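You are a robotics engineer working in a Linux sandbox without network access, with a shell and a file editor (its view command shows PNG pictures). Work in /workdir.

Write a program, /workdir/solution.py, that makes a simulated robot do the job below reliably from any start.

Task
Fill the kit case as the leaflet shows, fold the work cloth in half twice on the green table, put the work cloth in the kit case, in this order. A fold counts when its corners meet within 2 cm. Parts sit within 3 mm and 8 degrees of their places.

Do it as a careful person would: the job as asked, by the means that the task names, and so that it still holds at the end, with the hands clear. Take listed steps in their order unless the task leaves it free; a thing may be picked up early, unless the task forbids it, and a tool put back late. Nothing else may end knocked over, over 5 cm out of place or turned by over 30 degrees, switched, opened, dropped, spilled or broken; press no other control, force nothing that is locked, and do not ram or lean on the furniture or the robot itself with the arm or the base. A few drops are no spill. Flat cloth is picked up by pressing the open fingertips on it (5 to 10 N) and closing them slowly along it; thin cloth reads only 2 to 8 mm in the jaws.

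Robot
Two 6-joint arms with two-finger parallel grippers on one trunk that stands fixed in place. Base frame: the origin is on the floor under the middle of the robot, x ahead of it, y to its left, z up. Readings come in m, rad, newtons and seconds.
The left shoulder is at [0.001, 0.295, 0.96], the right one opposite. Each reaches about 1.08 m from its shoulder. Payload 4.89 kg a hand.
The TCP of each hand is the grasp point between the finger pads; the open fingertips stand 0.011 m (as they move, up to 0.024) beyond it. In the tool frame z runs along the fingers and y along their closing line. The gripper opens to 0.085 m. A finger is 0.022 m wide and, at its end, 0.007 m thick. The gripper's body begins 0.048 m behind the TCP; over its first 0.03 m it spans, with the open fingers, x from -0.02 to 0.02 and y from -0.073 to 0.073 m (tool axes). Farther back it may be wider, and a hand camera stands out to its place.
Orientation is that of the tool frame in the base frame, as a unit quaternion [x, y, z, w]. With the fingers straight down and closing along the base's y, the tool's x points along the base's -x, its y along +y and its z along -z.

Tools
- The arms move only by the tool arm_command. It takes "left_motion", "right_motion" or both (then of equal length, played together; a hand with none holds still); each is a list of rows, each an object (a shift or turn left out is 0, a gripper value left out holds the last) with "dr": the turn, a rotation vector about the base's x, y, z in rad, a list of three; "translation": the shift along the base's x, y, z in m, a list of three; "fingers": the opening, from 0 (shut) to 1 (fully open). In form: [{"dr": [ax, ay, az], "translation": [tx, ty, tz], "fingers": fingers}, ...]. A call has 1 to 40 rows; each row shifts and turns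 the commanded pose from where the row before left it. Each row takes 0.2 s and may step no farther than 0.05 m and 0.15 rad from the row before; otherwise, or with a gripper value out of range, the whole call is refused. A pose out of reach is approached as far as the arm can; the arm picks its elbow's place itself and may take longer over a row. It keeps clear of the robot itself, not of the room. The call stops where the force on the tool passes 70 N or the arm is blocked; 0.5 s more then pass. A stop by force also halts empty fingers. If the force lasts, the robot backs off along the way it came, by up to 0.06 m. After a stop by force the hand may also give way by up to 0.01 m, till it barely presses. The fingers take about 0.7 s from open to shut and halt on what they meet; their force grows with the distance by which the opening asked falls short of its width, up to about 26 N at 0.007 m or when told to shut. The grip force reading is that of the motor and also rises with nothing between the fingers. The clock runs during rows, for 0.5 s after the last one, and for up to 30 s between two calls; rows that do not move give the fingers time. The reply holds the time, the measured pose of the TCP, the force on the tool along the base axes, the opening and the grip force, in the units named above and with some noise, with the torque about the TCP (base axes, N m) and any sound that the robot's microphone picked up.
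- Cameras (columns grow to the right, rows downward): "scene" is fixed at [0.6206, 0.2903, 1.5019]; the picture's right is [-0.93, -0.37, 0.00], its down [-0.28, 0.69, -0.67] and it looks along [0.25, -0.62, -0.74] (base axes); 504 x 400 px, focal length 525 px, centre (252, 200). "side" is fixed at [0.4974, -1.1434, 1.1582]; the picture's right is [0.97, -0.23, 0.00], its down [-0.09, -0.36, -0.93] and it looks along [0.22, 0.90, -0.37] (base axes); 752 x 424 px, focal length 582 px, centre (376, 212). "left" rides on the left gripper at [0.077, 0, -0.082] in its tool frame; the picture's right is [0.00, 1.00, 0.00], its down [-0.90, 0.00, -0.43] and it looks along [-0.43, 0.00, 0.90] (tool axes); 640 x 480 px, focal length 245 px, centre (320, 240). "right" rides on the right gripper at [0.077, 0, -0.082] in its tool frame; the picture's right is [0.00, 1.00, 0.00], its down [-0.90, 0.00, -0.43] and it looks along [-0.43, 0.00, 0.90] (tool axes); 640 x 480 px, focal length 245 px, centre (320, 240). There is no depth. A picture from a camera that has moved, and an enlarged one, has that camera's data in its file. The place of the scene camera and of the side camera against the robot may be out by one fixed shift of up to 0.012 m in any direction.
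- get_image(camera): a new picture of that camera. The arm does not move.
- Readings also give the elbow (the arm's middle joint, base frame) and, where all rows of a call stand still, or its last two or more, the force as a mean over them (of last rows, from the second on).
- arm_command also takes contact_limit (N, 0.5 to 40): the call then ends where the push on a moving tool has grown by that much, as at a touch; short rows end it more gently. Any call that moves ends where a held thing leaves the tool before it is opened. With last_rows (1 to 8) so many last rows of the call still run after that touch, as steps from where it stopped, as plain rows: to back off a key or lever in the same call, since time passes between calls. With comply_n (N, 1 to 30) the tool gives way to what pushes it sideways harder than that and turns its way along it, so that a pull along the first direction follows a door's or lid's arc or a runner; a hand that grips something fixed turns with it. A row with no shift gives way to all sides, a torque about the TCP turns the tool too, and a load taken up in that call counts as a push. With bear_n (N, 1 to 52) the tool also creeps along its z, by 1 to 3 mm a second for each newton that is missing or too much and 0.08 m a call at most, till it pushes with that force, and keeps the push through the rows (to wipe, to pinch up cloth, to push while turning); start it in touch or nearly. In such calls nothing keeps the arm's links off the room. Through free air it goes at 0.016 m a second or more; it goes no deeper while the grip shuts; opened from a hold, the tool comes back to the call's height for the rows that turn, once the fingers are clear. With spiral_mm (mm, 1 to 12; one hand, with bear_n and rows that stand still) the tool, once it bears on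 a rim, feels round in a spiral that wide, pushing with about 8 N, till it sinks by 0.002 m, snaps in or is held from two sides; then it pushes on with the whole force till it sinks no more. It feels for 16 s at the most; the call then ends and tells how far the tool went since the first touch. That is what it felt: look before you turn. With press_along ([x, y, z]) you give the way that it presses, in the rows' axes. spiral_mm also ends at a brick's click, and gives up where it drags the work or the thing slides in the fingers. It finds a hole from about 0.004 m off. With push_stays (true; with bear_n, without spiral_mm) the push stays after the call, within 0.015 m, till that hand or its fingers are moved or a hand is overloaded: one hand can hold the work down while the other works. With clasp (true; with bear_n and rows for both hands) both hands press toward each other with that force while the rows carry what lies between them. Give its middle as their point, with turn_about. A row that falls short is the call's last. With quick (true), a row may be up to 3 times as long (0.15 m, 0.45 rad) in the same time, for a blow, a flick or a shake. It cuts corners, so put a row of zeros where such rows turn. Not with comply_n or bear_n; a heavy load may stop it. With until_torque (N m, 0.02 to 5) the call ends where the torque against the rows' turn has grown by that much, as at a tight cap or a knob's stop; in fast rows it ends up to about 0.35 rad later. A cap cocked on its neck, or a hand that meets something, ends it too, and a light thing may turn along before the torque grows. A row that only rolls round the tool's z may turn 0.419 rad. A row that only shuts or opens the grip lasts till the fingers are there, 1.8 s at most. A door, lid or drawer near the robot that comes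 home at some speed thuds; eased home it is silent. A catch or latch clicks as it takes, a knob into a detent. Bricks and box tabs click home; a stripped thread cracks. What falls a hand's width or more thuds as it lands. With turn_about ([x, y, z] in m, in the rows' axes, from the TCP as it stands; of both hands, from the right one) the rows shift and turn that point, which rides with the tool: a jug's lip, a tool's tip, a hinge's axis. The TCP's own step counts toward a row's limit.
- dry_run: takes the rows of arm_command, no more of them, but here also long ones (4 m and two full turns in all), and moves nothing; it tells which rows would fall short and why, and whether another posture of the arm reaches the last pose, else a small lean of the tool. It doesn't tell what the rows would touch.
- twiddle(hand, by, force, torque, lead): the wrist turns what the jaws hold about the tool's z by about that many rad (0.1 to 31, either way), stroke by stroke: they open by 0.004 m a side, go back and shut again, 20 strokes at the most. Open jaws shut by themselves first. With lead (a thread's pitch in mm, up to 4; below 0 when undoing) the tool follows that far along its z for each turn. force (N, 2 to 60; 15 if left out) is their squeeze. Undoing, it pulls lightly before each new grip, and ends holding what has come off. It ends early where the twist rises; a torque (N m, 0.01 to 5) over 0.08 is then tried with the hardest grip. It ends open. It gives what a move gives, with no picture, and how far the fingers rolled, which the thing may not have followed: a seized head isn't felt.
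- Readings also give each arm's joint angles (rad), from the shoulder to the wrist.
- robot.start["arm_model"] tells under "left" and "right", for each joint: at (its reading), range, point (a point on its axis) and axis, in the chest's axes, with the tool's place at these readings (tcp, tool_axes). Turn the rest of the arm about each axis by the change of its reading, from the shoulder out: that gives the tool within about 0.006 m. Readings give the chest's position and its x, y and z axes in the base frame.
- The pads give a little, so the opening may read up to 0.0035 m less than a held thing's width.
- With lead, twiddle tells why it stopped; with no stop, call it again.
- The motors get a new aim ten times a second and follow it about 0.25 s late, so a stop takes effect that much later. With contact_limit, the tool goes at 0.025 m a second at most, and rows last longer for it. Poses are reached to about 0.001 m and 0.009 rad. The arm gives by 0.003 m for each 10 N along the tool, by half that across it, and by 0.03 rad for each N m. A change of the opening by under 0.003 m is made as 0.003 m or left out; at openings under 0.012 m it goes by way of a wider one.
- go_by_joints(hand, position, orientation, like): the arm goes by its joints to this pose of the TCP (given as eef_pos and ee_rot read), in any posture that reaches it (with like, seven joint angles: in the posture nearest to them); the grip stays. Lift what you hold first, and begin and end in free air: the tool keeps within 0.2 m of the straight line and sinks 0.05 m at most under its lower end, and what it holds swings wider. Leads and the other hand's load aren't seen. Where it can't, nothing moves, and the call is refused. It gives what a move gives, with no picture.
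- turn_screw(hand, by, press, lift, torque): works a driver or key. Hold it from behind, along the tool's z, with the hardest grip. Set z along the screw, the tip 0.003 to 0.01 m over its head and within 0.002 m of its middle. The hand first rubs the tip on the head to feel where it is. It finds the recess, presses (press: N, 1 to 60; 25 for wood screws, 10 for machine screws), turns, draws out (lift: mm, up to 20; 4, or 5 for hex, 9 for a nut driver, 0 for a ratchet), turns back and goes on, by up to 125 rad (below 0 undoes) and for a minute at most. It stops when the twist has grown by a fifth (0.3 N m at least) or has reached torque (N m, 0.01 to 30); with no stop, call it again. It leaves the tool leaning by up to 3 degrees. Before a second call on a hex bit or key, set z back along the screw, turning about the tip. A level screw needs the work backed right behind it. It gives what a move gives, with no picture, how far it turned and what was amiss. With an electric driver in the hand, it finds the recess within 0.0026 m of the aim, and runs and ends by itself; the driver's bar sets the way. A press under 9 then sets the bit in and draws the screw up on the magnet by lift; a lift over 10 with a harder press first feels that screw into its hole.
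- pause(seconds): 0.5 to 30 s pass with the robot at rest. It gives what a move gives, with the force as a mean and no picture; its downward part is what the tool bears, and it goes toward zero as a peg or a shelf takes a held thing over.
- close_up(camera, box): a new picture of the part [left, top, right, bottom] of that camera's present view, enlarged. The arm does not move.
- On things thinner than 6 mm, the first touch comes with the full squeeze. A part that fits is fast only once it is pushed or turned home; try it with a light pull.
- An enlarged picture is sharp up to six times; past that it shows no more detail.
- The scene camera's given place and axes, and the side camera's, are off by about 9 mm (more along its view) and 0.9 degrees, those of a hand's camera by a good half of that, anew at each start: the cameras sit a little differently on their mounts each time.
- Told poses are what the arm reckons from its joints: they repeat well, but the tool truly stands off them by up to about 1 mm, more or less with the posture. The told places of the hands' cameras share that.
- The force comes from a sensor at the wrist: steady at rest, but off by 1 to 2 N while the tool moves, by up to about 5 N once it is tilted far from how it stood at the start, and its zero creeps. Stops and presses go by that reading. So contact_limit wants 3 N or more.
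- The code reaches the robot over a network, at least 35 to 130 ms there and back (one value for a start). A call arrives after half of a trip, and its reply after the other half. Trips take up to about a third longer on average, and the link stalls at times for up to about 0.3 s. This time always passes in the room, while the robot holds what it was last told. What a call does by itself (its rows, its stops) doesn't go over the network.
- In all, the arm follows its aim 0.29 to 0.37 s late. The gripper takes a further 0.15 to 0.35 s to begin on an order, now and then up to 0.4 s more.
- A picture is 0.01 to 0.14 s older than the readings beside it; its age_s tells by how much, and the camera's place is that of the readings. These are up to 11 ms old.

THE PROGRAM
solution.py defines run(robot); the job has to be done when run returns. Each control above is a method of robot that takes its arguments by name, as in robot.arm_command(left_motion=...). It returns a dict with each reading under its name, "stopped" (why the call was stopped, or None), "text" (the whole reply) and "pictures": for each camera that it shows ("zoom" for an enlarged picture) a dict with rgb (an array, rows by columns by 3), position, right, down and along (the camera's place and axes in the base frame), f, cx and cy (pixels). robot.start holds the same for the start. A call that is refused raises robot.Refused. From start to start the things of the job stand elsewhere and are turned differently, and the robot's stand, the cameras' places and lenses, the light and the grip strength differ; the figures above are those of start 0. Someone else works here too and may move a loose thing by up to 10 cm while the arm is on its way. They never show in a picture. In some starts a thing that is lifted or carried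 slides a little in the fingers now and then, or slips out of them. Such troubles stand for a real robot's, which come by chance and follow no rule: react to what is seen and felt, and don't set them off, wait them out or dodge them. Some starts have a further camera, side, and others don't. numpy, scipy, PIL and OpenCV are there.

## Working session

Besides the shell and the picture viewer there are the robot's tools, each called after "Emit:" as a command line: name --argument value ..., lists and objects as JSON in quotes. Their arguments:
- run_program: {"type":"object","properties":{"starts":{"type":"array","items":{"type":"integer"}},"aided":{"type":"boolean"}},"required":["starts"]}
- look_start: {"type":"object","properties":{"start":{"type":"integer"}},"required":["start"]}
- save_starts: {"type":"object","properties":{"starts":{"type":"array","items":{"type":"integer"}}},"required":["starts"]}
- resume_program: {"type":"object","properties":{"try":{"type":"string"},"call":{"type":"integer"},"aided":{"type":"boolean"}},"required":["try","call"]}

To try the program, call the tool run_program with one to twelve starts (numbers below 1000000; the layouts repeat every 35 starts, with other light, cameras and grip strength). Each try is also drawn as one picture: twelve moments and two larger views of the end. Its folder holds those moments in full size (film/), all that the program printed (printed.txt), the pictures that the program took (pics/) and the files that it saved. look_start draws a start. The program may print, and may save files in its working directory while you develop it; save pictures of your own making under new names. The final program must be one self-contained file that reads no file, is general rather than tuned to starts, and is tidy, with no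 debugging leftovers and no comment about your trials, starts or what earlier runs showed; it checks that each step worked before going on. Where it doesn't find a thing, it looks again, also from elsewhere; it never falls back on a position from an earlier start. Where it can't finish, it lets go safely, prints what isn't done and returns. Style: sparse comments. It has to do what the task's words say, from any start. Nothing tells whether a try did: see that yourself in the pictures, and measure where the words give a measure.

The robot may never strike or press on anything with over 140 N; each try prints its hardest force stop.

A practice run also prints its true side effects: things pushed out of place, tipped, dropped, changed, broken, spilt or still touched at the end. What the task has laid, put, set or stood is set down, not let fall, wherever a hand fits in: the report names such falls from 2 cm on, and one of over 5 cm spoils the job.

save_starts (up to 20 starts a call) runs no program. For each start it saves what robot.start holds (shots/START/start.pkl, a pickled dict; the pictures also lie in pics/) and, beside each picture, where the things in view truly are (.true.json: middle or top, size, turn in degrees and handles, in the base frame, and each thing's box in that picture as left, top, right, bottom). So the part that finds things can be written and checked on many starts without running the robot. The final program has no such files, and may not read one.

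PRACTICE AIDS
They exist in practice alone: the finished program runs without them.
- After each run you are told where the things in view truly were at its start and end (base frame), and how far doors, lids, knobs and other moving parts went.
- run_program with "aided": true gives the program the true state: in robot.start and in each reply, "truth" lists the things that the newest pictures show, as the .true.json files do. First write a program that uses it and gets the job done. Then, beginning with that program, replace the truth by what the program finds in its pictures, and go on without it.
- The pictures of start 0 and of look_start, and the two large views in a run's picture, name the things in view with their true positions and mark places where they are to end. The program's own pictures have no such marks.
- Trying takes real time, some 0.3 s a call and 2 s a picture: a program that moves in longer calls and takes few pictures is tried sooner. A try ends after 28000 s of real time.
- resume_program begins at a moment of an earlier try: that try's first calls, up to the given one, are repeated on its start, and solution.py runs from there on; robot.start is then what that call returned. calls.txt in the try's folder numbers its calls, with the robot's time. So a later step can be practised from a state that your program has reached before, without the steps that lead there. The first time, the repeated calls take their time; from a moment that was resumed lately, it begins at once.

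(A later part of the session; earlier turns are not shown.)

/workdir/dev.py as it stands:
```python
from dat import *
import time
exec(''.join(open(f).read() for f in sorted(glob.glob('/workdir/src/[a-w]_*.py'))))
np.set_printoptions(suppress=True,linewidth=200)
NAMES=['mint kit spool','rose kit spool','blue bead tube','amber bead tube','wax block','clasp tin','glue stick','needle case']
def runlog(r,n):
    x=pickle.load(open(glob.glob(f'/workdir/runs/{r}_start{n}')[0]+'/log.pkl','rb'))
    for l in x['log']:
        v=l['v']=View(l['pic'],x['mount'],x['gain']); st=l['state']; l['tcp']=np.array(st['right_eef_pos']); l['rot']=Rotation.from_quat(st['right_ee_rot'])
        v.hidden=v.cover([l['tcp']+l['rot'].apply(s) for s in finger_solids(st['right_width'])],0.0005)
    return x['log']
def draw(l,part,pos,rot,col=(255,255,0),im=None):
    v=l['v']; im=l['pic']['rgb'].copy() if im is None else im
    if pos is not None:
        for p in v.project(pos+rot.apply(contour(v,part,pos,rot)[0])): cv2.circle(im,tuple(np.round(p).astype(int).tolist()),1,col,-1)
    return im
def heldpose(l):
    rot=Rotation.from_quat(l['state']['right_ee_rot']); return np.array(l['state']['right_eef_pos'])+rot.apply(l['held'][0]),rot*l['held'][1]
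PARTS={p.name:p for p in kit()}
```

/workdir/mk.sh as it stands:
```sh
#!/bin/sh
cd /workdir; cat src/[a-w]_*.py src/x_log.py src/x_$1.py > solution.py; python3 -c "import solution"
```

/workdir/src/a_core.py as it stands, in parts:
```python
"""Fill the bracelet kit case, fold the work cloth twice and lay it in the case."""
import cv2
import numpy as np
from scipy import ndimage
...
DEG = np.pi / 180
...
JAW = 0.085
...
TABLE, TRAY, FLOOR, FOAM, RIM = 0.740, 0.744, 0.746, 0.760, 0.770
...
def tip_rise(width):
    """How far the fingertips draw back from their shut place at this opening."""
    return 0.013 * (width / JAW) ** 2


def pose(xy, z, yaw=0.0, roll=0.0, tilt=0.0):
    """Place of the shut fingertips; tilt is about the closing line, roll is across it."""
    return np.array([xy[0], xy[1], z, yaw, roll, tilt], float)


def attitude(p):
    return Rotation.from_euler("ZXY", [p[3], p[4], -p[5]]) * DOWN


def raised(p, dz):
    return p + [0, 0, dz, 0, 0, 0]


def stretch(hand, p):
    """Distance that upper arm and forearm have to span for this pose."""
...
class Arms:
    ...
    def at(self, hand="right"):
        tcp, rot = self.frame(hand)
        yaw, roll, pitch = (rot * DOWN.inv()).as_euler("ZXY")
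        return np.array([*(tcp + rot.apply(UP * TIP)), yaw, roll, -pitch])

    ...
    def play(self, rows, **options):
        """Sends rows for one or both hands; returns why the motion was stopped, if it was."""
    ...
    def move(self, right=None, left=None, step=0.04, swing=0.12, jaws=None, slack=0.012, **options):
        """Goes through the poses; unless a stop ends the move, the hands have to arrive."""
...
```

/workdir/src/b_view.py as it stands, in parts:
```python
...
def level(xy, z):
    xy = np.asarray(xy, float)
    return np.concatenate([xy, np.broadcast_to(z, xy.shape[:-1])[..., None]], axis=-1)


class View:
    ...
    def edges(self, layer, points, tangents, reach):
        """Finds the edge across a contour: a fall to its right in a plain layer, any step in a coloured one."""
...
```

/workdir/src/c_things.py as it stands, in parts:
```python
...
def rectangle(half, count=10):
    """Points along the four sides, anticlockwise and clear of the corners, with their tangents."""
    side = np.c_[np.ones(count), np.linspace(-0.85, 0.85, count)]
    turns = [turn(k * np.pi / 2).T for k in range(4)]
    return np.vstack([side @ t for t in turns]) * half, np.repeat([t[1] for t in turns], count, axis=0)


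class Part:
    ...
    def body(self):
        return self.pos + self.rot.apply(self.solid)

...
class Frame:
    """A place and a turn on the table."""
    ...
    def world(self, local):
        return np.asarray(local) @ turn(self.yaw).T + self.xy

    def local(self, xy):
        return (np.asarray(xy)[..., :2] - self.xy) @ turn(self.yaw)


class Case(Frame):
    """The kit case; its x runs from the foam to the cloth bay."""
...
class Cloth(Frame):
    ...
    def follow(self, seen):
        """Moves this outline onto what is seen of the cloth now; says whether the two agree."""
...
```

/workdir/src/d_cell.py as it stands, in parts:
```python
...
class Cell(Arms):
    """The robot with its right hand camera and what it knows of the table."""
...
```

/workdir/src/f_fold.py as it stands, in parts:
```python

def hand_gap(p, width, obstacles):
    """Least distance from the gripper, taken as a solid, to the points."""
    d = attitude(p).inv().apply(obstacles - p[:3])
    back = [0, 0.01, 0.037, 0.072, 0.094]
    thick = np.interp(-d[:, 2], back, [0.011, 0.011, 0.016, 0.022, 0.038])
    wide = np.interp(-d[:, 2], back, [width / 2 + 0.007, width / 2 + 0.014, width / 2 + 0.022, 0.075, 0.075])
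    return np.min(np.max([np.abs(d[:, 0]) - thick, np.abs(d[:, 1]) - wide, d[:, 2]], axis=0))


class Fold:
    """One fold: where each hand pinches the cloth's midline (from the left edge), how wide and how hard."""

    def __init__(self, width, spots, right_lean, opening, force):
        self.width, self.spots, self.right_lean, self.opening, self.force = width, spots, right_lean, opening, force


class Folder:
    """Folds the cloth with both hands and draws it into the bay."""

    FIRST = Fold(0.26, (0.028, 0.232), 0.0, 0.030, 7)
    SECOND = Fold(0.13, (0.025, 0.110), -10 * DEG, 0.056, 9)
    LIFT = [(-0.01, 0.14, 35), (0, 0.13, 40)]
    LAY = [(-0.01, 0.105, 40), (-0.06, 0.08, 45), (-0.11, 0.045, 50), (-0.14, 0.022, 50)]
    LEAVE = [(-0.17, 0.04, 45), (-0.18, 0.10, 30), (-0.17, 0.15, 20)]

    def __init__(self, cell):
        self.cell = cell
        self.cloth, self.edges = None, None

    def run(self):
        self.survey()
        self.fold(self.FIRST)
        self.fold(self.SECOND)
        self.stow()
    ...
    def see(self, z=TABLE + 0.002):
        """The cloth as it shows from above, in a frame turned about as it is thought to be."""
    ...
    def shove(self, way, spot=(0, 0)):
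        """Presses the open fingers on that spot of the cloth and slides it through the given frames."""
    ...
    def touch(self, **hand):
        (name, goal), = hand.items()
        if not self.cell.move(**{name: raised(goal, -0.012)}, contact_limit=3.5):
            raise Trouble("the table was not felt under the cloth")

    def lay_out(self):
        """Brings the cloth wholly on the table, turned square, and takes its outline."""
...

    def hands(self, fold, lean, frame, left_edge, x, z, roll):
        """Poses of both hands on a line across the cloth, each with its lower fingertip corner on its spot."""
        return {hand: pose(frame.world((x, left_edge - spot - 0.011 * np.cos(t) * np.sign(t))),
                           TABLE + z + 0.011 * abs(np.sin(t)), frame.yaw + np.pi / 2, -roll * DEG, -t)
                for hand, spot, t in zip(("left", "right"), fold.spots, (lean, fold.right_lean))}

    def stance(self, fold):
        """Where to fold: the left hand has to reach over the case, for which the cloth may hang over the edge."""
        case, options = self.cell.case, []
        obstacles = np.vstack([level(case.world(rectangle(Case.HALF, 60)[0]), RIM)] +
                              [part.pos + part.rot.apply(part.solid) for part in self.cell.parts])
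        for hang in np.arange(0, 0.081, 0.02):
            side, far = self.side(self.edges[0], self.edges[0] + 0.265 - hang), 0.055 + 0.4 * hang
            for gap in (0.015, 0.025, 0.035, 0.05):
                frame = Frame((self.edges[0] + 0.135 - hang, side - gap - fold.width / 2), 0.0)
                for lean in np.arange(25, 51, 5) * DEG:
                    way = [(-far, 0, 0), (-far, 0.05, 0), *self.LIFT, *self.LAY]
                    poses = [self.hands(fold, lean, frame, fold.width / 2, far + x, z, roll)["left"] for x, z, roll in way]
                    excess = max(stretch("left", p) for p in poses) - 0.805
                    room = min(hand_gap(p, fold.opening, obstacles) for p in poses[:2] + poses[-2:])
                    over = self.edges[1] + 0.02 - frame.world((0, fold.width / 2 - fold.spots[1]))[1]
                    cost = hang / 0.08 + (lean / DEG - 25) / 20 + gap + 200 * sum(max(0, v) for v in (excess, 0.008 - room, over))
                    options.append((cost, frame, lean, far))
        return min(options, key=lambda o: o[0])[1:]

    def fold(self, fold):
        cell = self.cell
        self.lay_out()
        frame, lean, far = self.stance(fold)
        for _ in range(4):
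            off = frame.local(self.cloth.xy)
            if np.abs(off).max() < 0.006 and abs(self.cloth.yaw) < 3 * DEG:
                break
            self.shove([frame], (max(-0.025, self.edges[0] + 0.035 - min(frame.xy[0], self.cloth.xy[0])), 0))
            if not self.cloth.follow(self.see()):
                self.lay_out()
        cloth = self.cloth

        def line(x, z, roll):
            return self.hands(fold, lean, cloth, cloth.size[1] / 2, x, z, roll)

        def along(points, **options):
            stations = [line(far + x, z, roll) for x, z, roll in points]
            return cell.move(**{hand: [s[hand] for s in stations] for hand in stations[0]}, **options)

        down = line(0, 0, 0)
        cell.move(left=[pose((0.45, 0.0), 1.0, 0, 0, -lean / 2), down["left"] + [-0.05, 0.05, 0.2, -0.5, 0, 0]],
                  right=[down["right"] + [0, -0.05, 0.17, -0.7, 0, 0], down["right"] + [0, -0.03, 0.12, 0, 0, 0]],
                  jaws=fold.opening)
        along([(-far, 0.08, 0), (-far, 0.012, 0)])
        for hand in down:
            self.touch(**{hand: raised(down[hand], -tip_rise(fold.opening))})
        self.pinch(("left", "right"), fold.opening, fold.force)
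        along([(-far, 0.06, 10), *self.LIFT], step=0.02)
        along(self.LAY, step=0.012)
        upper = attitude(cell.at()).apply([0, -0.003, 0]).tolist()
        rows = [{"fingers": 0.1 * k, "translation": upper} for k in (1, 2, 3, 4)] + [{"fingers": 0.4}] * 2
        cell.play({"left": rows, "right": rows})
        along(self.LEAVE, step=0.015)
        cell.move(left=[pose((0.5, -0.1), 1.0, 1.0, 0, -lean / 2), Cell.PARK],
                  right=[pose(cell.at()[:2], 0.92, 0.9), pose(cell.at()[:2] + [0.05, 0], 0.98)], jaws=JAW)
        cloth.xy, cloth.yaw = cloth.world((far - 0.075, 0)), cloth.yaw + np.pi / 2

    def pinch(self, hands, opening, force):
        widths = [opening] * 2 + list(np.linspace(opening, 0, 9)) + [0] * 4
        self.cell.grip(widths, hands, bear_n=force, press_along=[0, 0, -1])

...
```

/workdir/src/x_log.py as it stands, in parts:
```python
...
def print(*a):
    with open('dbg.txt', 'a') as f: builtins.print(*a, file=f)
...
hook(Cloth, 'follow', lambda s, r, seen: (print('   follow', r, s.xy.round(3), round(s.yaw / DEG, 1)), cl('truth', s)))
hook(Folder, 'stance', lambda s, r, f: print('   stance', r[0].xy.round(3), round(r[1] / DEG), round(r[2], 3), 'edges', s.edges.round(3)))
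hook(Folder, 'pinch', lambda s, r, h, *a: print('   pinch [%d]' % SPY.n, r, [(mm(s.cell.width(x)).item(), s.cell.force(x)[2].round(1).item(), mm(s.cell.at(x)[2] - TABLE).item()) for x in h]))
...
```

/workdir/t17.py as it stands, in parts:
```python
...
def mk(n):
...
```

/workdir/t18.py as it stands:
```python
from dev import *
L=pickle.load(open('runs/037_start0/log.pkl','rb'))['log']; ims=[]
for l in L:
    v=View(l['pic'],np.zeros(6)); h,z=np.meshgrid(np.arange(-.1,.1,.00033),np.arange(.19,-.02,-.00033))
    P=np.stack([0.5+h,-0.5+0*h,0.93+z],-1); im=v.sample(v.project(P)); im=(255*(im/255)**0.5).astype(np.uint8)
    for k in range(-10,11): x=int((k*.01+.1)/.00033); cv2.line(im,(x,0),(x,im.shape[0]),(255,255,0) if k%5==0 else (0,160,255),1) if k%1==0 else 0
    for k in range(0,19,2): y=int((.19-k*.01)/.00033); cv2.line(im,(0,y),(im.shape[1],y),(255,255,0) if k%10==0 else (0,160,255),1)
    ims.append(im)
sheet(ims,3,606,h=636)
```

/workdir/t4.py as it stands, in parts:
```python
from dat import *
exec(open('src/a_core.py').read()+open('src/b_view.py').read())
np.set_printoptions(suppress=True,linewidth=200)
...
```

Emit:
run_program --starts '[0]' --aided true

```text
start 0: the program ran to its end; ended at 12 s after 9 calls; force stops 0; side effects: none; picture: runs/037_start0/film.png
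truly, at the start (base frame, m): kit case middle [0.79, -0.303, 0.755], turned -85.0 degrees; amber bead tube middle [0.814, -0.135, 0.772], turned -90.0 degrees; rose kit spool middle [0.75, -0.135, 0.766], turned -90.0 degrees; mint kit spool middle [0.815, -0.069, 0.766], turned -90.0 degrees; blue bead tube middle [0.751, -0.069, 0.772], turned -90.0 degrees; clasp tin middle [0.678, -0.133, 0.759], turned -90.0 degrees; needle case middle [0.872, -0.135, 0.77], turned -90.0 degrees; glue stick middle [0.873, -0.069, 0.775], turned -90.0 degrees; wax block middle [0.679, -0.066, 0.76], turned 0.0 degrees; work cloth middle [0.831, -0.6, 0.741], its own corners [[0.685, -0.477, 0.741], [0.706, -0.736, 0.741], [0.968, -0.719, 0.741], [0.947, -0.46, 0.741]], 100% lying open; green table top [0.9, -0.145, 0.74], turned -90.0 degrees; kit case top [0.854, -0.297, 0.746], turned -85.0 degrees; teal t-shirt middle [0.757, 0.217, 0.762], its own corners (two of the hem, then the upper outer ends) [[0.706, 0.21, 0.745], [0.725, 0.219, 0.742], [0.795, 0.16, 0.741], [0.673, 0.295, 0.741]], the middle of its top edge [0.805, 0.261, 0.742], 23% lying open; goods tray middle [0.769, -0.102, 0.746], turned -90.0 degrees
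truly, at the end (base frame, m): kit case middle [0.79, -0.303, 0.755], turned -85.0 degrees; amber bead tube middle [0.814, -0.135, 0.772], turned -90.0 degrees; rose kit spool middle [0.75, -0.135, 0.766], turned -90.0 degrees; mint kit spool middle [0.815, -0.069, 0.766], turned -90.0 degrees; blue bead tube middle [0.751, -0.069, 0.772], turned -90.0 degrees; clasp tin middle [0.678, -0.133, 0.759], turned -90.0 degrees; needle case middle [0.872, -0.135, 0.77], turned -90.0 degrees; glue stick middle [0.873, -0.069, 0.775], turned -90.0 degrees; wax block middle [0.679, -0.066, 0.76], turned 0.0 degrees; work cloth middle [0.831, -0.6, 0.741], its own corners [[0.685, -0.477, 0.741], [0.706, -0.736, 0.741], [0.968, -0.719, 0.741], [0.947, -0.46, 0.741]], 100% lying open; green table top [0.9, -0.145, 0.74], turned -90.0 degrees; kit case top [0.854, -0.297, 0.746], turned -85.0 degrees; teal t-shirt middle [0.757, 0.217, 0.762], its own corners (two of the hem, then the upper outer ends) [[0.706, 0.21, 0.745], [0.725, 0.219, 0.742], [0.795, 0.16, 0.741], [0.673, 0.295, 0.741]], the middle of its top edge [0.805, 0.261, 0.742], 23% lying open; goods tray middle [0.769, -0.102, 0.746], turned -90.0 degrees
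```

```bash
cd /workdir && sed -i 's/036_/037_/' t18.py && python3 t18.py
```

```text
(no output)
```

View /workdir/v/m.png

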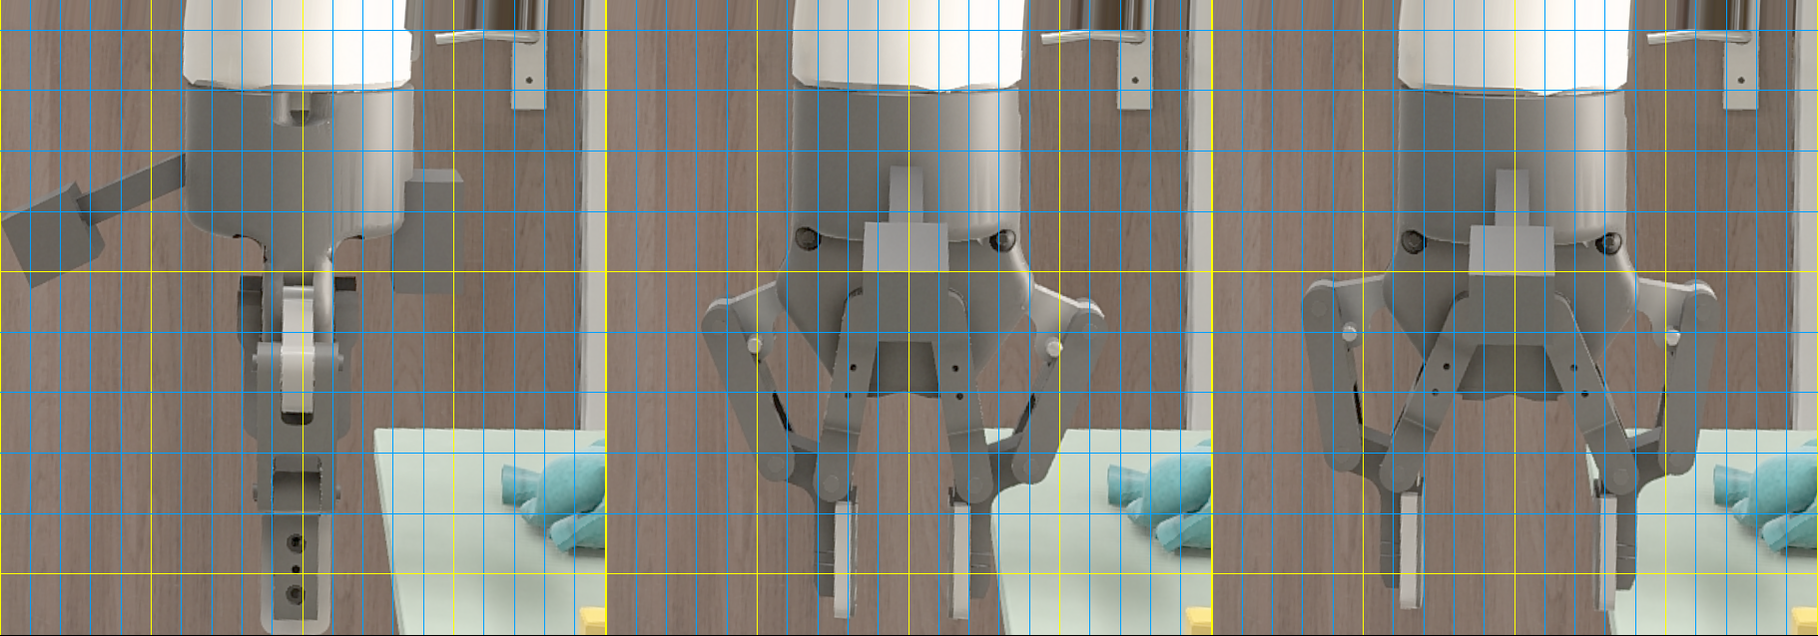

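```bash
cd /workdir && python3 - <<'E'
s=open('src/f_fold.py').read()
a=s.index('def hand_gap'); b=s.index('class Fold:')
s=s[:a]+'''def hand_gap(p, width, obstacles):
    """Least distance to the points from the gripper's thin linkage, its core and the box on its back."""
    x, y, z = attitude(p).inv().apply(obstacles - p[:3]).T
    finger = width / 2 + 0.013
    links = np.interp(-z, [0.04, 0.046, 0.1, 0.125], [finger, finger + 0.017, 0.069, 0.038])
    core = [np.interp(-z, [0.04, 0.06, 0.12, 0.125], half) for half in ([0.011, 0.02, 0.02, 0.038], [finger, finger, 0.03, 0.038])]
    solids = ([abs(x) - 0.0135, abs(y) - links, z], [abs(x) - core[0], abs(y) - core[1], z],
              [abs(x + 0.042) - 0.012, abs(y) - 0.02, abs(z + 0.127) - 0.021])
    return min(np.max(gaps, axis=0).min() for gaps in solids)


'''+s[b:]
a=s.index('    def hands(self'); b=s.index('    def fold(self')
s=s[:a]+'''    def stance(self, fold):
        """Where to fold: the left hand has to reach over the case, for which the cloth may hang over the edge."""
        case, options = self.cell.case, []
        rim = case.world(rectangle(Case.HALF, 60)[0])
        obstacles = np.vstack([level(rim, RIM)] + [part.body() for part in self.cell.parts])
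        for hang, yaw, gap in product(np.arange(0, 0.101, 0.02), (0.0, np.clip(case.yaw, -0.15, 0.15)), (0.012, 0.022, 0.035, 0.05)):
            frame = Frame((self.edges[0] + 0.135 - hang, case.xy[1] - 0.2), yaw)
            beside = frame.local(rim)
            frame.xy = frame.world((0, beside[beside[:, 0] < 0.16, 1].min() - gap - fold.width / 2))
            far = max(0.055, self.edges[0] + 0.14 - frame.xy[0])
            over = self.edges[1] + 0.02 - frame.world((0, fold.width / 2 - fold.spots[1]))[1]
            for lean, more in product(np.arange(25, 46, 5) * DEG, (0, 10 * DEG)):
                stance = Stance(fold, frame, lean, more, far)
                poses = [stance.hands(*p)["left"] for p in ((-far, 0, 0), *Stance.LIFT, *Stance.LAY[::3])]
                excess = max(stretch("left", p) for p in poses) - 0.803
                room = min(hand_gap(p, fold.opening, obstacles) for p in (poses[0], poses[-1]))
                flaws = sum(max(0, v) for v in (excess, 0.008 - room, over))
                options.append((hang / 0.08 + (lean + more / 2) / (20 * DEG) - 4 * gap + 200 * flaws, stance))
        return min(options, key=lambda o: o[0])[1]

'''+s[b:]
a=s.index('class Folder:')
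s=s[:a]+'''class Stance:
    """The hands' poses for a fold: far is where the cloth's ends are to land, in the cloth's frame."""

    LIFT = [(-0.01, 0.14, 35), (0, 0.13, 40)]
    LAY = [(-0.01, 0.105, 40), (-0.06, 0.08, 45), (-0.11, 0.045, 50), (-0.14, 0.022, 50)]
    LEAVE = [(-0.17, 0.04, 45), (-0.18, 0.10, 30), (-0.17, 0.15, 20)]

    def __init__(self, fold, frame, lean, more, far):
        self.fold, self.frame, self.lean, self.more, self.far = fold, frame, lean, more, far

    def hands(self, x, z, roll):
        """Both hands on a line across the cloth, each with its lower fingertip corner over its spot."""
        leans = self.lean + self.more * np.clip((z - 0.03) / 0.07, 0, 1), self.fold.right_lean
        return {hand: pose(self.frame.world((self.far + x, self.fold.width / 2 - spot - 0.011 * np.cos(t) * np.sign(t))),
                           TABLE + z + 0.011 * abs(np.sin(t)), self.frame.yaw + np.pi / 2, -roll * DEG, -t)
                for hand, spot, t in zip(("left", "right"), self.fold.spots, leans)}

    def path(self, points):
        return {hand: [self.hands(*p)[hand] for p in points] for hand in ("left", "right")}


'''+s[a:]
s=s.replace('''    LIFT = [(-0.01, 0.14, 35), (0, 0.13, 40)]
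    LAY = [(-0.01, 0.105, 40), (-0.06, 0.08, 45), (-0.11, 0.045, 50), (-0.14, 0.022, 50)]
    LEAVE = [(-0.17, 0.04, 45), (-0.18, 0.10, 30), (-0.17, 0.15, 20)]

    def __init__(self, cell):''','''
    def __init__(self, cell):''')
a=s.index('    def fold(self'); b=s.index('    def pinch(self')
s=s[:a]+'''    def fold(self, fold):
        cell = self.cell
        self.lay_out()
        stance = self.stance(fold)
        goal, far, lean = stance.frame, stance.far, stance.lean
        for _ in range(4):
            if np.abs(goal.local(self.cloth.xy)).max() < 0.005 and abs(self.cloth.yaw - goal.yaw) < 2.5 * DEG:
                break
            self.shove([goal], (max(-0.025, self.edges[0] + 0.035 - min(goal.xy[0], self.cloth.xy[0])), 0))
            if not self.cloth.follow(self.see()):
                self.lay_out()
        cloth = stance.frame = self.cloth
        down = stance.hands(-far, 0, 0)
        cell.move(left=[pose((0.45, 0.0), 1.0, 0, 0, -lean / 2), down["left"] + [-0.05, 0.05, 0.2, -0.5, 0, 0]],
                  right=[down["right"] + [0, -0.05, 0.17, -0.7, 0, 0], down["right"] + [0, -0.03, 0.12, 0, 0, 0]],
                  jaws=fold.opening)
        cell.move(**stance.path([(-far, 0.08, 0), (-far, 0.012, 0)]))
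        for hand in down:
            self.touch(**{hand: raised(down[hand], -tip_rise(fold.opening))})
        self.pinch(("left", "right"), fold.opening, fold.force)
        cell.move(**stance.path([(-far, 0.06, 10), *Stance.LIFT]), step=0.02)
        cell.move(**stance.path(Stance.LAY), step=0.012)
        upper = attitude(cell.at()).apply([0, -0.003, 0]).tolist()
        rows = [{"fingers": 0.1 * k, "translation": upper} for k in (1, 2, 3, 4)] + [{"fingers": 0.4}] * 2
        cell.play({"left": rows, "right": rows})
        cell.move(**stance.path(Stance.LEAVE), step=0.015)
        cell.move(left=[pose((0.5, -0.1), 1.0, 1.0, 0, -lean / 2), Cell.PARK],
                  right=[pose(cell.at()[:2], 0.92, 0.9), pose(cell.at()[:2] + [0.05, 0], 0.98)], jaws=JAW)
        cloth.xy, cloth.yaw = cloth.world((far - 0.075, 0)), cloth.yaw + np.pi / 2

'''+s[b:]
open('src/f_fold.py','w').write(s)
s=open('src/a_core.py').read(); s=s.replace("import cv2\n","from itertools import product\n\nimport cv2\n"); open('src/a_core.py','w').write(s)
s=open('src/x_log.py').read(); s=s.replace("r[0].xy.round(3), round(r[1] / DEG), round(r[2], 3),","r.frame.xy.round(3), round(r.frame.yaw / DEG), 'lean', round(r.lean / DEG), round(r.more / DEG), round(r.far, 3),"); open('src/x_log.py','w').write(s)
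E
cat > t16.py <<'E'
from t17 import *
for n in (0,1,2,5,6,7,14,16,19,20,29,30,31,33,34):
    f=mk(n); c=f.cell.case; t0=time.process_time(); out=[]; rim=c.world(rectangle(Case.HALF, 60)[0])
    obstacles = np.vstack([level(rim, RIM)] + [part.body() for part in f.cell.parts])
    for fo in (f.FIRST,f.SECOND):
        s=f.stance(fo); fr=s.frame; ps=s.path([(-s.far,0,0),(-s.far,.06,10),*s.LIFT,*s.LAY])['left']; b=fr.local(rim)
        out.append('hang %3.0f yaw %2.0f gap %2.0f lean %2.0f+%2.0f st %.3f %.3f room %2.0f'%((f.edges[0]+.135-fr.xy[0])*1e3,fr.yaw/DEG,(b[b[:,0]<.16,1].min()-fo.width/2)*1e3,s.lean/DEG,s.more/DEG,stretch('left',ps[0]),max(stretch('left',p) for p in ps[1:]),1e3*min(hand_gap(p,fo.opening,obstacles) for p in ps)))
    print(n,' | '.join(out),round(time.process_time()-t0,1))
E
python3 t16.py
```

```text
0 hang  95 yaw  5 gap 12 lean 40+10 st 0.799 0.797 room 15 | hang 101 yaw  5 gap 12 lean 40+10 st 0.796 0.797 room  8 0.5
1 hang  60 yaw  0 gap 12 lean 35+ 0 st 0.803 0.783 room 17 | hang  60 yaw  0 gap 12 lean 35+ 0 st 0.800 0.781 room 15 0.5
2 hang  -6 yaw  5 gap 35 lean 25+ 0 st 0.799 0.778 room 12 | hang  -1 yaw  5 gap 35 lean 25+ 0 st 0.796 0.775 room 12 0.5
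5 hang  44 yaw -5 gap 22 lean 25+ 0 st 0.803 0.778 room 12 | hang  40 yaw  0 gap 22 lean 25+ 0 st 0.802 0.779 room 12 0.5
6 hang  40 yaw  0 gap 12 lean 25+ 0 st 0.800 0.778 room 24 | hang  40 yaw  0 gap 12 lean 25+ 0 st 0.798 0.776 room 24 0.5
7 hang  40 yaw  0 gap 22 lean 35+ 0 st 0.800 0.780 room  8 | hang  60 yaw  0 gap 12 lean 25+ 0 st 0.803 0.782 room 15 0.5
14 hang  80 yaw  0 gap 12 lean 25+ 0 st 0.804 0.785 room 28 | hang  80 yaw  0 gap 12 lean 25+ 0 st 0.801 0.783 room 25 0.5
16 hang  60 yaw  0 gap 22 lean 30+ 0 st 0.802 0.780 room 27 | hang  60 yaw  0 gap 22 lean 30+ 0 st 0.800 0.778 room 22 0.5
19 hang 100 yaw  0 gap 12 lean 35+10 st 0.801 0.796 room 14 | hang 100 yaw  0 gap 12 lean 35+ 0 st 0.799 0.804 room 11 0.5
20 hang  80 yaw  0 gap 12 lean 30+ 0 st 0.796 0.784 room 18 | hang  60 yaw  0 gap 22 lean 35+ 0 st 0.802 0.782 room 10 0.5
29 hang 100 yaw  0 gap 12 lean 35+10 st 0.802 0.797 room 16 | hang  98 yaw -3 gap 12 lean 35+ 0 st 0.799 0.803 room 10 0.5
30 hang  80 yaw  0 gap 22 lean 30+ 0 st 0.803 0.791 room 26 | hang  60 yaw  0 gap 22 lean 35+ 0 st 0.801 0.781 room 17 0.5
31 hang  40 yaw  0 gap 12 lean 30+ 0 st 0.803 0.781 room 16 | hang  40 yaw  0 gap 12 lean 30+ 0 st 0.800 0.779 room 14 0.5
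33 hang  60 yaw  0 gap 22 lean 35+ 0 st 0.802 0.781 room 12 | hang  80 yaw  0 gap 12 lean 25+ 0 st 0.802 0.784 room 28 0.5
34 hang 100 yaw  0 gap 12 lean 40+ 0 st 0.793 0.802 room  8 | hang  98 yaw -4 gap 12 lean 35+ 0 st 0.802 0.803 room  8 0.5
```

```bash
cd /workdir; ls; ls src; cat mk.sh; wc -l src/*.py; cat src/a_core.py src/b_view.py
```

```text
all.txt
an.py
base.py
cl.py
dat.py
dev.py
f0.py
gains.pkl
ids.py
lib0.py
m2.py
mk.sh
mont.py
mounts.pkl
old
pics
rect.py
runs
shots
solution.py
src
start0
t1.py
t10.py
t11.py
t12.py
t13.py
t14.py
t15.py
t16.py
t17.py
t18.py
t2.py
t3.py
t4.py
t5.py
t6.py
t7.py
t8.py
t9.py
v
a_core.py
b_view.py
c_things.py
d_cell.py
e_kit.py
f_fold.py
x_cloth.py
x_collect.py
x_kit.py
x_log.py
x_shape.py
#!/bin/sh
cd /workdir; cat src/[a-w]_*.py src/x_log.py src/x_$1.py > solution.py; python3 -c "import solution"
  159 src/a_core.py
  113 src/b_view.py
  345 src/c_things.py
  107 src/d_cell.py
  228 src/e_kit.py
  191 src/f_fold.py
   11 src/x_cloth.py
   30 src/x_collect.py
   10 src/x_kit.py
   70 src/x_log.py
    8 src/x_shape.py
 1272 total
"""Fill the bracelet kit case, fold the work cloth twice and lay it in the case."""
from itertools import product

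import cv2
import numpy as np
from scipy import ndimage
from scipy.optimize import least_squares
from scipy.spatial import cKDTree
from scipy.spatial.transform import Rotation

DEG = np.pi / 180
DOWN = Rotation.from_quat([0, 1, 0, 0])
UP = np.array([0.0, 0.0, 1.0])
TIP = 0.024
JAW = 0.085
CAMERA = np.array([0.077, 0.0, -0.082])
TABLE, TRAY, FLOOR, FOAM, RIM = 0.740, 0.744, 0.746, 0.760, 0.770
SLIDE = np.eye(6)[[0, 1, 5]]
TABLE_COLOUR = np.array([173, 195, 178])
TABLE_GREEN = np.array([-0.117, -0.089, 0.05, 0.045])
TRAY_COLOUR = np.array([0.0, 0.0, 0.05, 0.05])
FOAM_COLOUR = np.array([-0.03, 0.07, 0.08, 0.08])
WOOD_COLOUR = np.array([0.2, -0.37, 0.15, 0.07])
WAX_GLARE = np.array([0.05, -0.52, 0.13, 0.05])
CLOTH_COLOUR = np.array([0.52, -0.43, 0.18, 0.085])


class Trouble(Exception):
    """A step did not work."""


def unit(v):
    return np.asarray(v, float) / np.linalg.norm(v)


def wrap(angle, period=2 * np.pi):
    return (angle + period / 2) % period - period / 2


def turn(angle):
    c, s = np.cos(angle), np.sin(angle)
    return np.array([[c, -s], [s, c]])


def heading(angle):
    return np.array([np.cos(angle), np.sin(angle)])


def about_z(angle):
    return Rotation.from_rotvec(UP * angle)


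def yaw_of(rot):
    ahead = rot.apply([1, 0, 0])
    return np.arctan2(ahead[1], ahead[0])


def tip_rise(width):
    """How far the fingertips draw back from their shut place at this opening."""
    return 0.013 * (width / JAW) ** 2


def pose(xy, z, yaw=0.0, roll=0.0, tilt=0.0):
    """Place of the shut fingertips; tilt is about the closing line, roll is across it."""
    return np.array([xy[0], xy[1], z, yaw, roll, tilt], float)


def attitude(p):
    return Rotation.from_euler("ZXY", [p[3], p[4], -p[5]]) * DOWN


def raised(p, dz):
    return p + [0, 0, dz, 0, 0, 0]


def stretch(hand, p):
    """Distance that upper arm and forearm have to span for this pose."""
    side = 1 if hand == "left" else -1
    z = attitude(p).apply(UP)
    d = p[:3] - 0.266 * z - [0.06, 0.42 * side, 0.96]
    azimuth = np.arctan2(d[1], d[0]) + side * np.arcsin(0.134 / np.hypot(d[0], d[1]))
    normal = np.array([-np.sin(azimuth), np.cos(azimuth), 0])
    d = d - 0.1 * unit(np.cross(z, normal))
    return np.linalg.norm(d - normal * (d @ normal))


class Arms:
    """Moves both arms through poses and keeps the newest readings."""

    def __init__(self, robot):
        self.robot = robot
        self.state = robot.start

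    def frame(self, hand="right"):
        return np.array(self.state[hand + "_eef_pos"]), Rotation.from_quat(self.state[hand + "_ee_rot"])

    def at(self, hand="right"):
        tcp, rot = self.frame(hand)
        yaw, roll, pitch = (rot * DOWN.inv()).as_euler("ZXY")
        return np.array([*(tcp + rot.apply(UP * TIP)), yaw, roll, -pitch])

    def width(self, hand="right"):
        return self.state[hand + "_width"]

    def force(self, hand="right"):
        return np.array(self.state[hand + "_contact_force"])

    def play(self, rows, **options):
        """Sends rows for one or both hands; returns why the motion was stopped, if it was."""
        for i in range(0, len(next(iter(rows.values()))), 40):
            motion = {hand + "_motion": r[i:i + 40] for hand, r in rows.items()}
            self.state = self.robot.arm_command(**motion, **options)
            if self.state["stopped"]:
                return self.state["stopped"]
        return None

    def plan(self, paths, step=0.04, swing=0.12):
        now = {hand: self.at(hand) for hand in paths}
        rows = {hand: [] for hand in paths}
        for goals in zip(*paths.values()):
            spans = [goal - now[hand] for hand, goal in zip(paths, goals)]
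            count = int(np.ceil(max(max(np.linalg.norm(s[:3]) / step, np.abs(s[3:]).sum() / swing) for s in spans)))
            count = max(count, 1)
            for hand, goal in zip(paths, goals):
                way = np.linspace(now[hand], goal, count + 1)
                rots = [attitude(p) for p in way]
                tcps = [p[:3] - r.apply(UP * TIP) for p, r in zip(way, rots)]
                rows[hand] += [{"translation": (tcps[i + 1] - tcps[i]).tolist(),
                                "dr": (rots[i + 1] * rots[i].inv()).as_rotvec().tolist()} for i in range(count)]
                now[hand] = goal
        return rows

    def move(self, right=None, left=None, step=0.04, swing=0.12, jaws=None, slack=0.012, **options):
        """Goes through the poses; unless a stop ends the move, the hands have to arrive."""
        paths = {hand: np.atleast_2d(p) for hand, p in (("right", right), ("left", left)) if p is not None}
        rows = self.plan(paths, step, swing)
        if jaws is not None:
            for r in rows.values():
                r[0]["fingers"] = min(1.0, jaws / JAW)
        stop = self.play(rows, **options)
        if stop:
            return stop
        for hand, path in paths.items():
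            if self.miss(hand, path[-1]) > slack:
                self.play(self.plan({hand: path[-1:]}, step, swing), **options)
            if self.miss(hand, path[-1]) > slack:
                raise Trouble(f"the {hand} arm did not reach {np.round(path[-1][:3], 3)}")
        return None

    def miss(self, hand, goal):
        error = self.at(hand) - goal
        return max(np.linalg.norm(error[:3]), 0.15 * np.abs(error[3:]).max())

    def rest(self, rows=2):
        return self.play({"right": [{"translation": [0, 0, 0]}] * rows})

    def grip(self, widths, hands=("right",), **options):
        rows = [{"fingers": float(np.clip(w / JAW, 0, 1))} for w in widths]
        return self.play({hand: rows for hand in hands}, **options)


def chroma(rgb):
    logs = np.log(rgb + np.float32(4))
    return logs[..., [0, 2]] - logs[..., [1]]


def likeness(rgb, colour):
    """1 at the colour (two log ratios, then the leeway in saturation and in hue), falling to 0."""
    off = (chroma(rgb) - np.float32(colour[:2])) @ np.float32(turn(np.arctan2(colour[1], colour[0])) / colour[2:])
    return np.exp(-np.sum(off ** 2, axis=-1) ** 2 / 8)


def level(xy, z):
    xy = np.asarray(xy, float)
    return np.concatenate([xy, np.broadcast_to(z, xy.shape[:-1])[..., None]], axis=-1)


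class View:
    """A hand-camera picture with its geometry; mount is the camera's error on its bracket."""

    def __init__(self, picture, mount, gain=1.0):
        self.rgb = np.minimum(picture["rgb"] * np.float32(gain), np.float32(255 * np.min(gain)))
        self.f = picture["f"]
        self.centre = np.array([picture["cx"], picture["cy"]]) - 0.5
        self.told_eye = np.array(picture["position"], float)
        self.told_axes = Rotation.from_matrix([picture["right"], picture["down"], picture["along"]])
        self.hidden = np.zeros(self.rgb.shape[:2], np.uint8)
        self.remount(mount)

    def remount(self, mount):
        self.eye = self.told_eye + self.told_axes.inv().apply(mount[:3])
        self.axes = (Rotation.from_rotvec(mount[3:6]) * self.told_axes).as_matrix()

    def project(self, points):
        d = (np.asarray(points) - self.eye) @ self.axes.T
        return self.centre + self.f * d[..., :2] / np.maximum(d[..., 2:], 1e-3)

    def locate(self, pixels, z):
        flat = (np.asarray(pixels, float) - self.centre) / self.f
        rays = flat @ self.axes[:2] + self.axes[2]
        return self.eye + rays * ((z - self.eye[2]) / np.minimum(rays[..., 2:], -1e-3))

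    def scale(self, point):
        """Pixels to the metre at that point."""
        return self.f / max((point - self.eye) @ self.axes[2], 0.02)

    def cover(self, solids, margin=0.001):
        """Mask of the pixels that these convex solids take up."""
        mask = np.zeros(self.rgb.shape[:2], np.uint8)
        for solid in solids:
            hull = cv2.convexHull(np.clip(self.project(solid), -1e4, 1e4).astype(np.int32))
            cv2.fillConvexPoly(mask, hull, 1)
            cv2.polylines(mask, [hull], True, 1, max(1, int(2 * margin * self.scale(solid.mean(axis=0)))))
        return mask

    def clear(self, pixels, mask=None):
        mask = self.hidden if mask is None else mask
        u, v = np.moveaxis(np.clip(pixels, 0, np.array(mask.shape[::-1]) - 1).astype(int), -1, 0)
        return self.inside(pixels) & (mask[v, u] == 0)

    def inside(self, pixels, margin=2):
        return np.all((pixels >= margin) & (pixels <= np.array(self.rgb.shape[1::-1]) - 1 - margin), axis=-1)

    def sample(self, pixels, layer=None):
        layer = self.rgb if layer is None else layer
        grid = np.asarray(pixels, np.float32)
        return cv2.remap(layer, grid[..., 0], grid[..., 1], cv2.INTER_LINEAR, borderMode=cv2.BORDER_REPLICATE)

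    def plan(self, corner, shape, cell, z, yaw=0.0):
        """The picture laid flat at height z; rows run along x, columns along y."""
        xy = np.moveaxis(np.indices(shape), 0, -1) * cell @ turn(yaw).T + corner
        pixels = self.project(level(xy, z))
        return self.sample(pixels), self.clear(pixels)

    def edges(self, layer, points, tangents, reach):
        """Finds the edge across a contour: a fall to its right in a plain layer, any step in a coloured one."""
        at = self.project(points)
        along = self.project(points + 1e-4 * tangents) - at
        normal = along[:, ::-1] * [-1, 1] / (np.linalg.norm(along, axis=1, keepdims=True) + 1e-12)
        steps = np.arange(-reach - 2, reach + 2.1, 0.5)
        profile = self.sample(at[:, None] + steps[:, None] * normal[:, None], layer)
        fall = -2 * ndimage.gaussian_filter1d(profile, 2, axis=1, order=1, mode="nearest")
        if fall.ndim == 3:
            fall = np.linalg.norm(fall, axis=2)
        peaks = (fall >= np.roll(fall, 1, 1)) & (fall >= np.roll(fall, -1, 1))
        worth = np.sqrt(np.maximum(fall, 0)) * peaks / (1 + (steps / reach) ** 2)
        k, i = np.arange(len(at)), 4 + worth[:, 4:-4].argmax(axis=1)
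        before, peak, after = fall[k, i - 1], fall[k, i], fall[k, i + 1]
        found = peaks[k, i] & self.inside(at, reach + 2) & self.clear(at)
        offset = steps[i] + 0.25 * (after - before) / np.maximum(2 * peak - before - after, 1e-6)
        return at + np.where(found, offset, 0)[:, None] * normal, normal, np.where(found, peak, 0)

    def silhouette(self, points, count=72):
        """Points spread round the outline of a convex solid, with their tangents."""
        pixels = self.project(points)
        ring = cv2.convexHull(pixels.astype(np.float32), returnPoints=False).ravel()
        following = np.roll(ring, -1)
        ends = np.r_[0, np.cumsum(np.linalg.norm(pixels[following] - pixels[ring], axis=1))]
        spot = np.interp((np.arange(count) + 0.5) / count * ends[-1], ends, np.arange(len(ends)))
        k = spot.astype(int)
        sides = points[following[k]] - points[ring[k]]
        return points[ring[k]] + (spot - k)[:, None] * sides, sides / np.linalg.norm(sides, axis=1, keepdims=True)


def balance(view):
    """Gains that give the green table, the commonest colour in front of the robot, its own colour."""
    flat, seen = view.plan([0.63, -0.55], (60, 160), 0.005, TABLE)
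    pixels = flat[seen & (flat[..., 1] > 70)]
    ratios = chroma(pixels)
    counts, a, b = np.histogram2d(*ratios.T, bins=60, range=[(-0.45, 0.15), (-0.4, 0.2)])
    i, j = np.unravel_index(ndimage.gaussian_filter(counts, 2).argmax(), counts.shape)
    return TABLE_COLOUR / np.median(pixels[np.linalg.norm(ratios - [a[i], b[j]], axis=1) < 0.04], axis=0)
```

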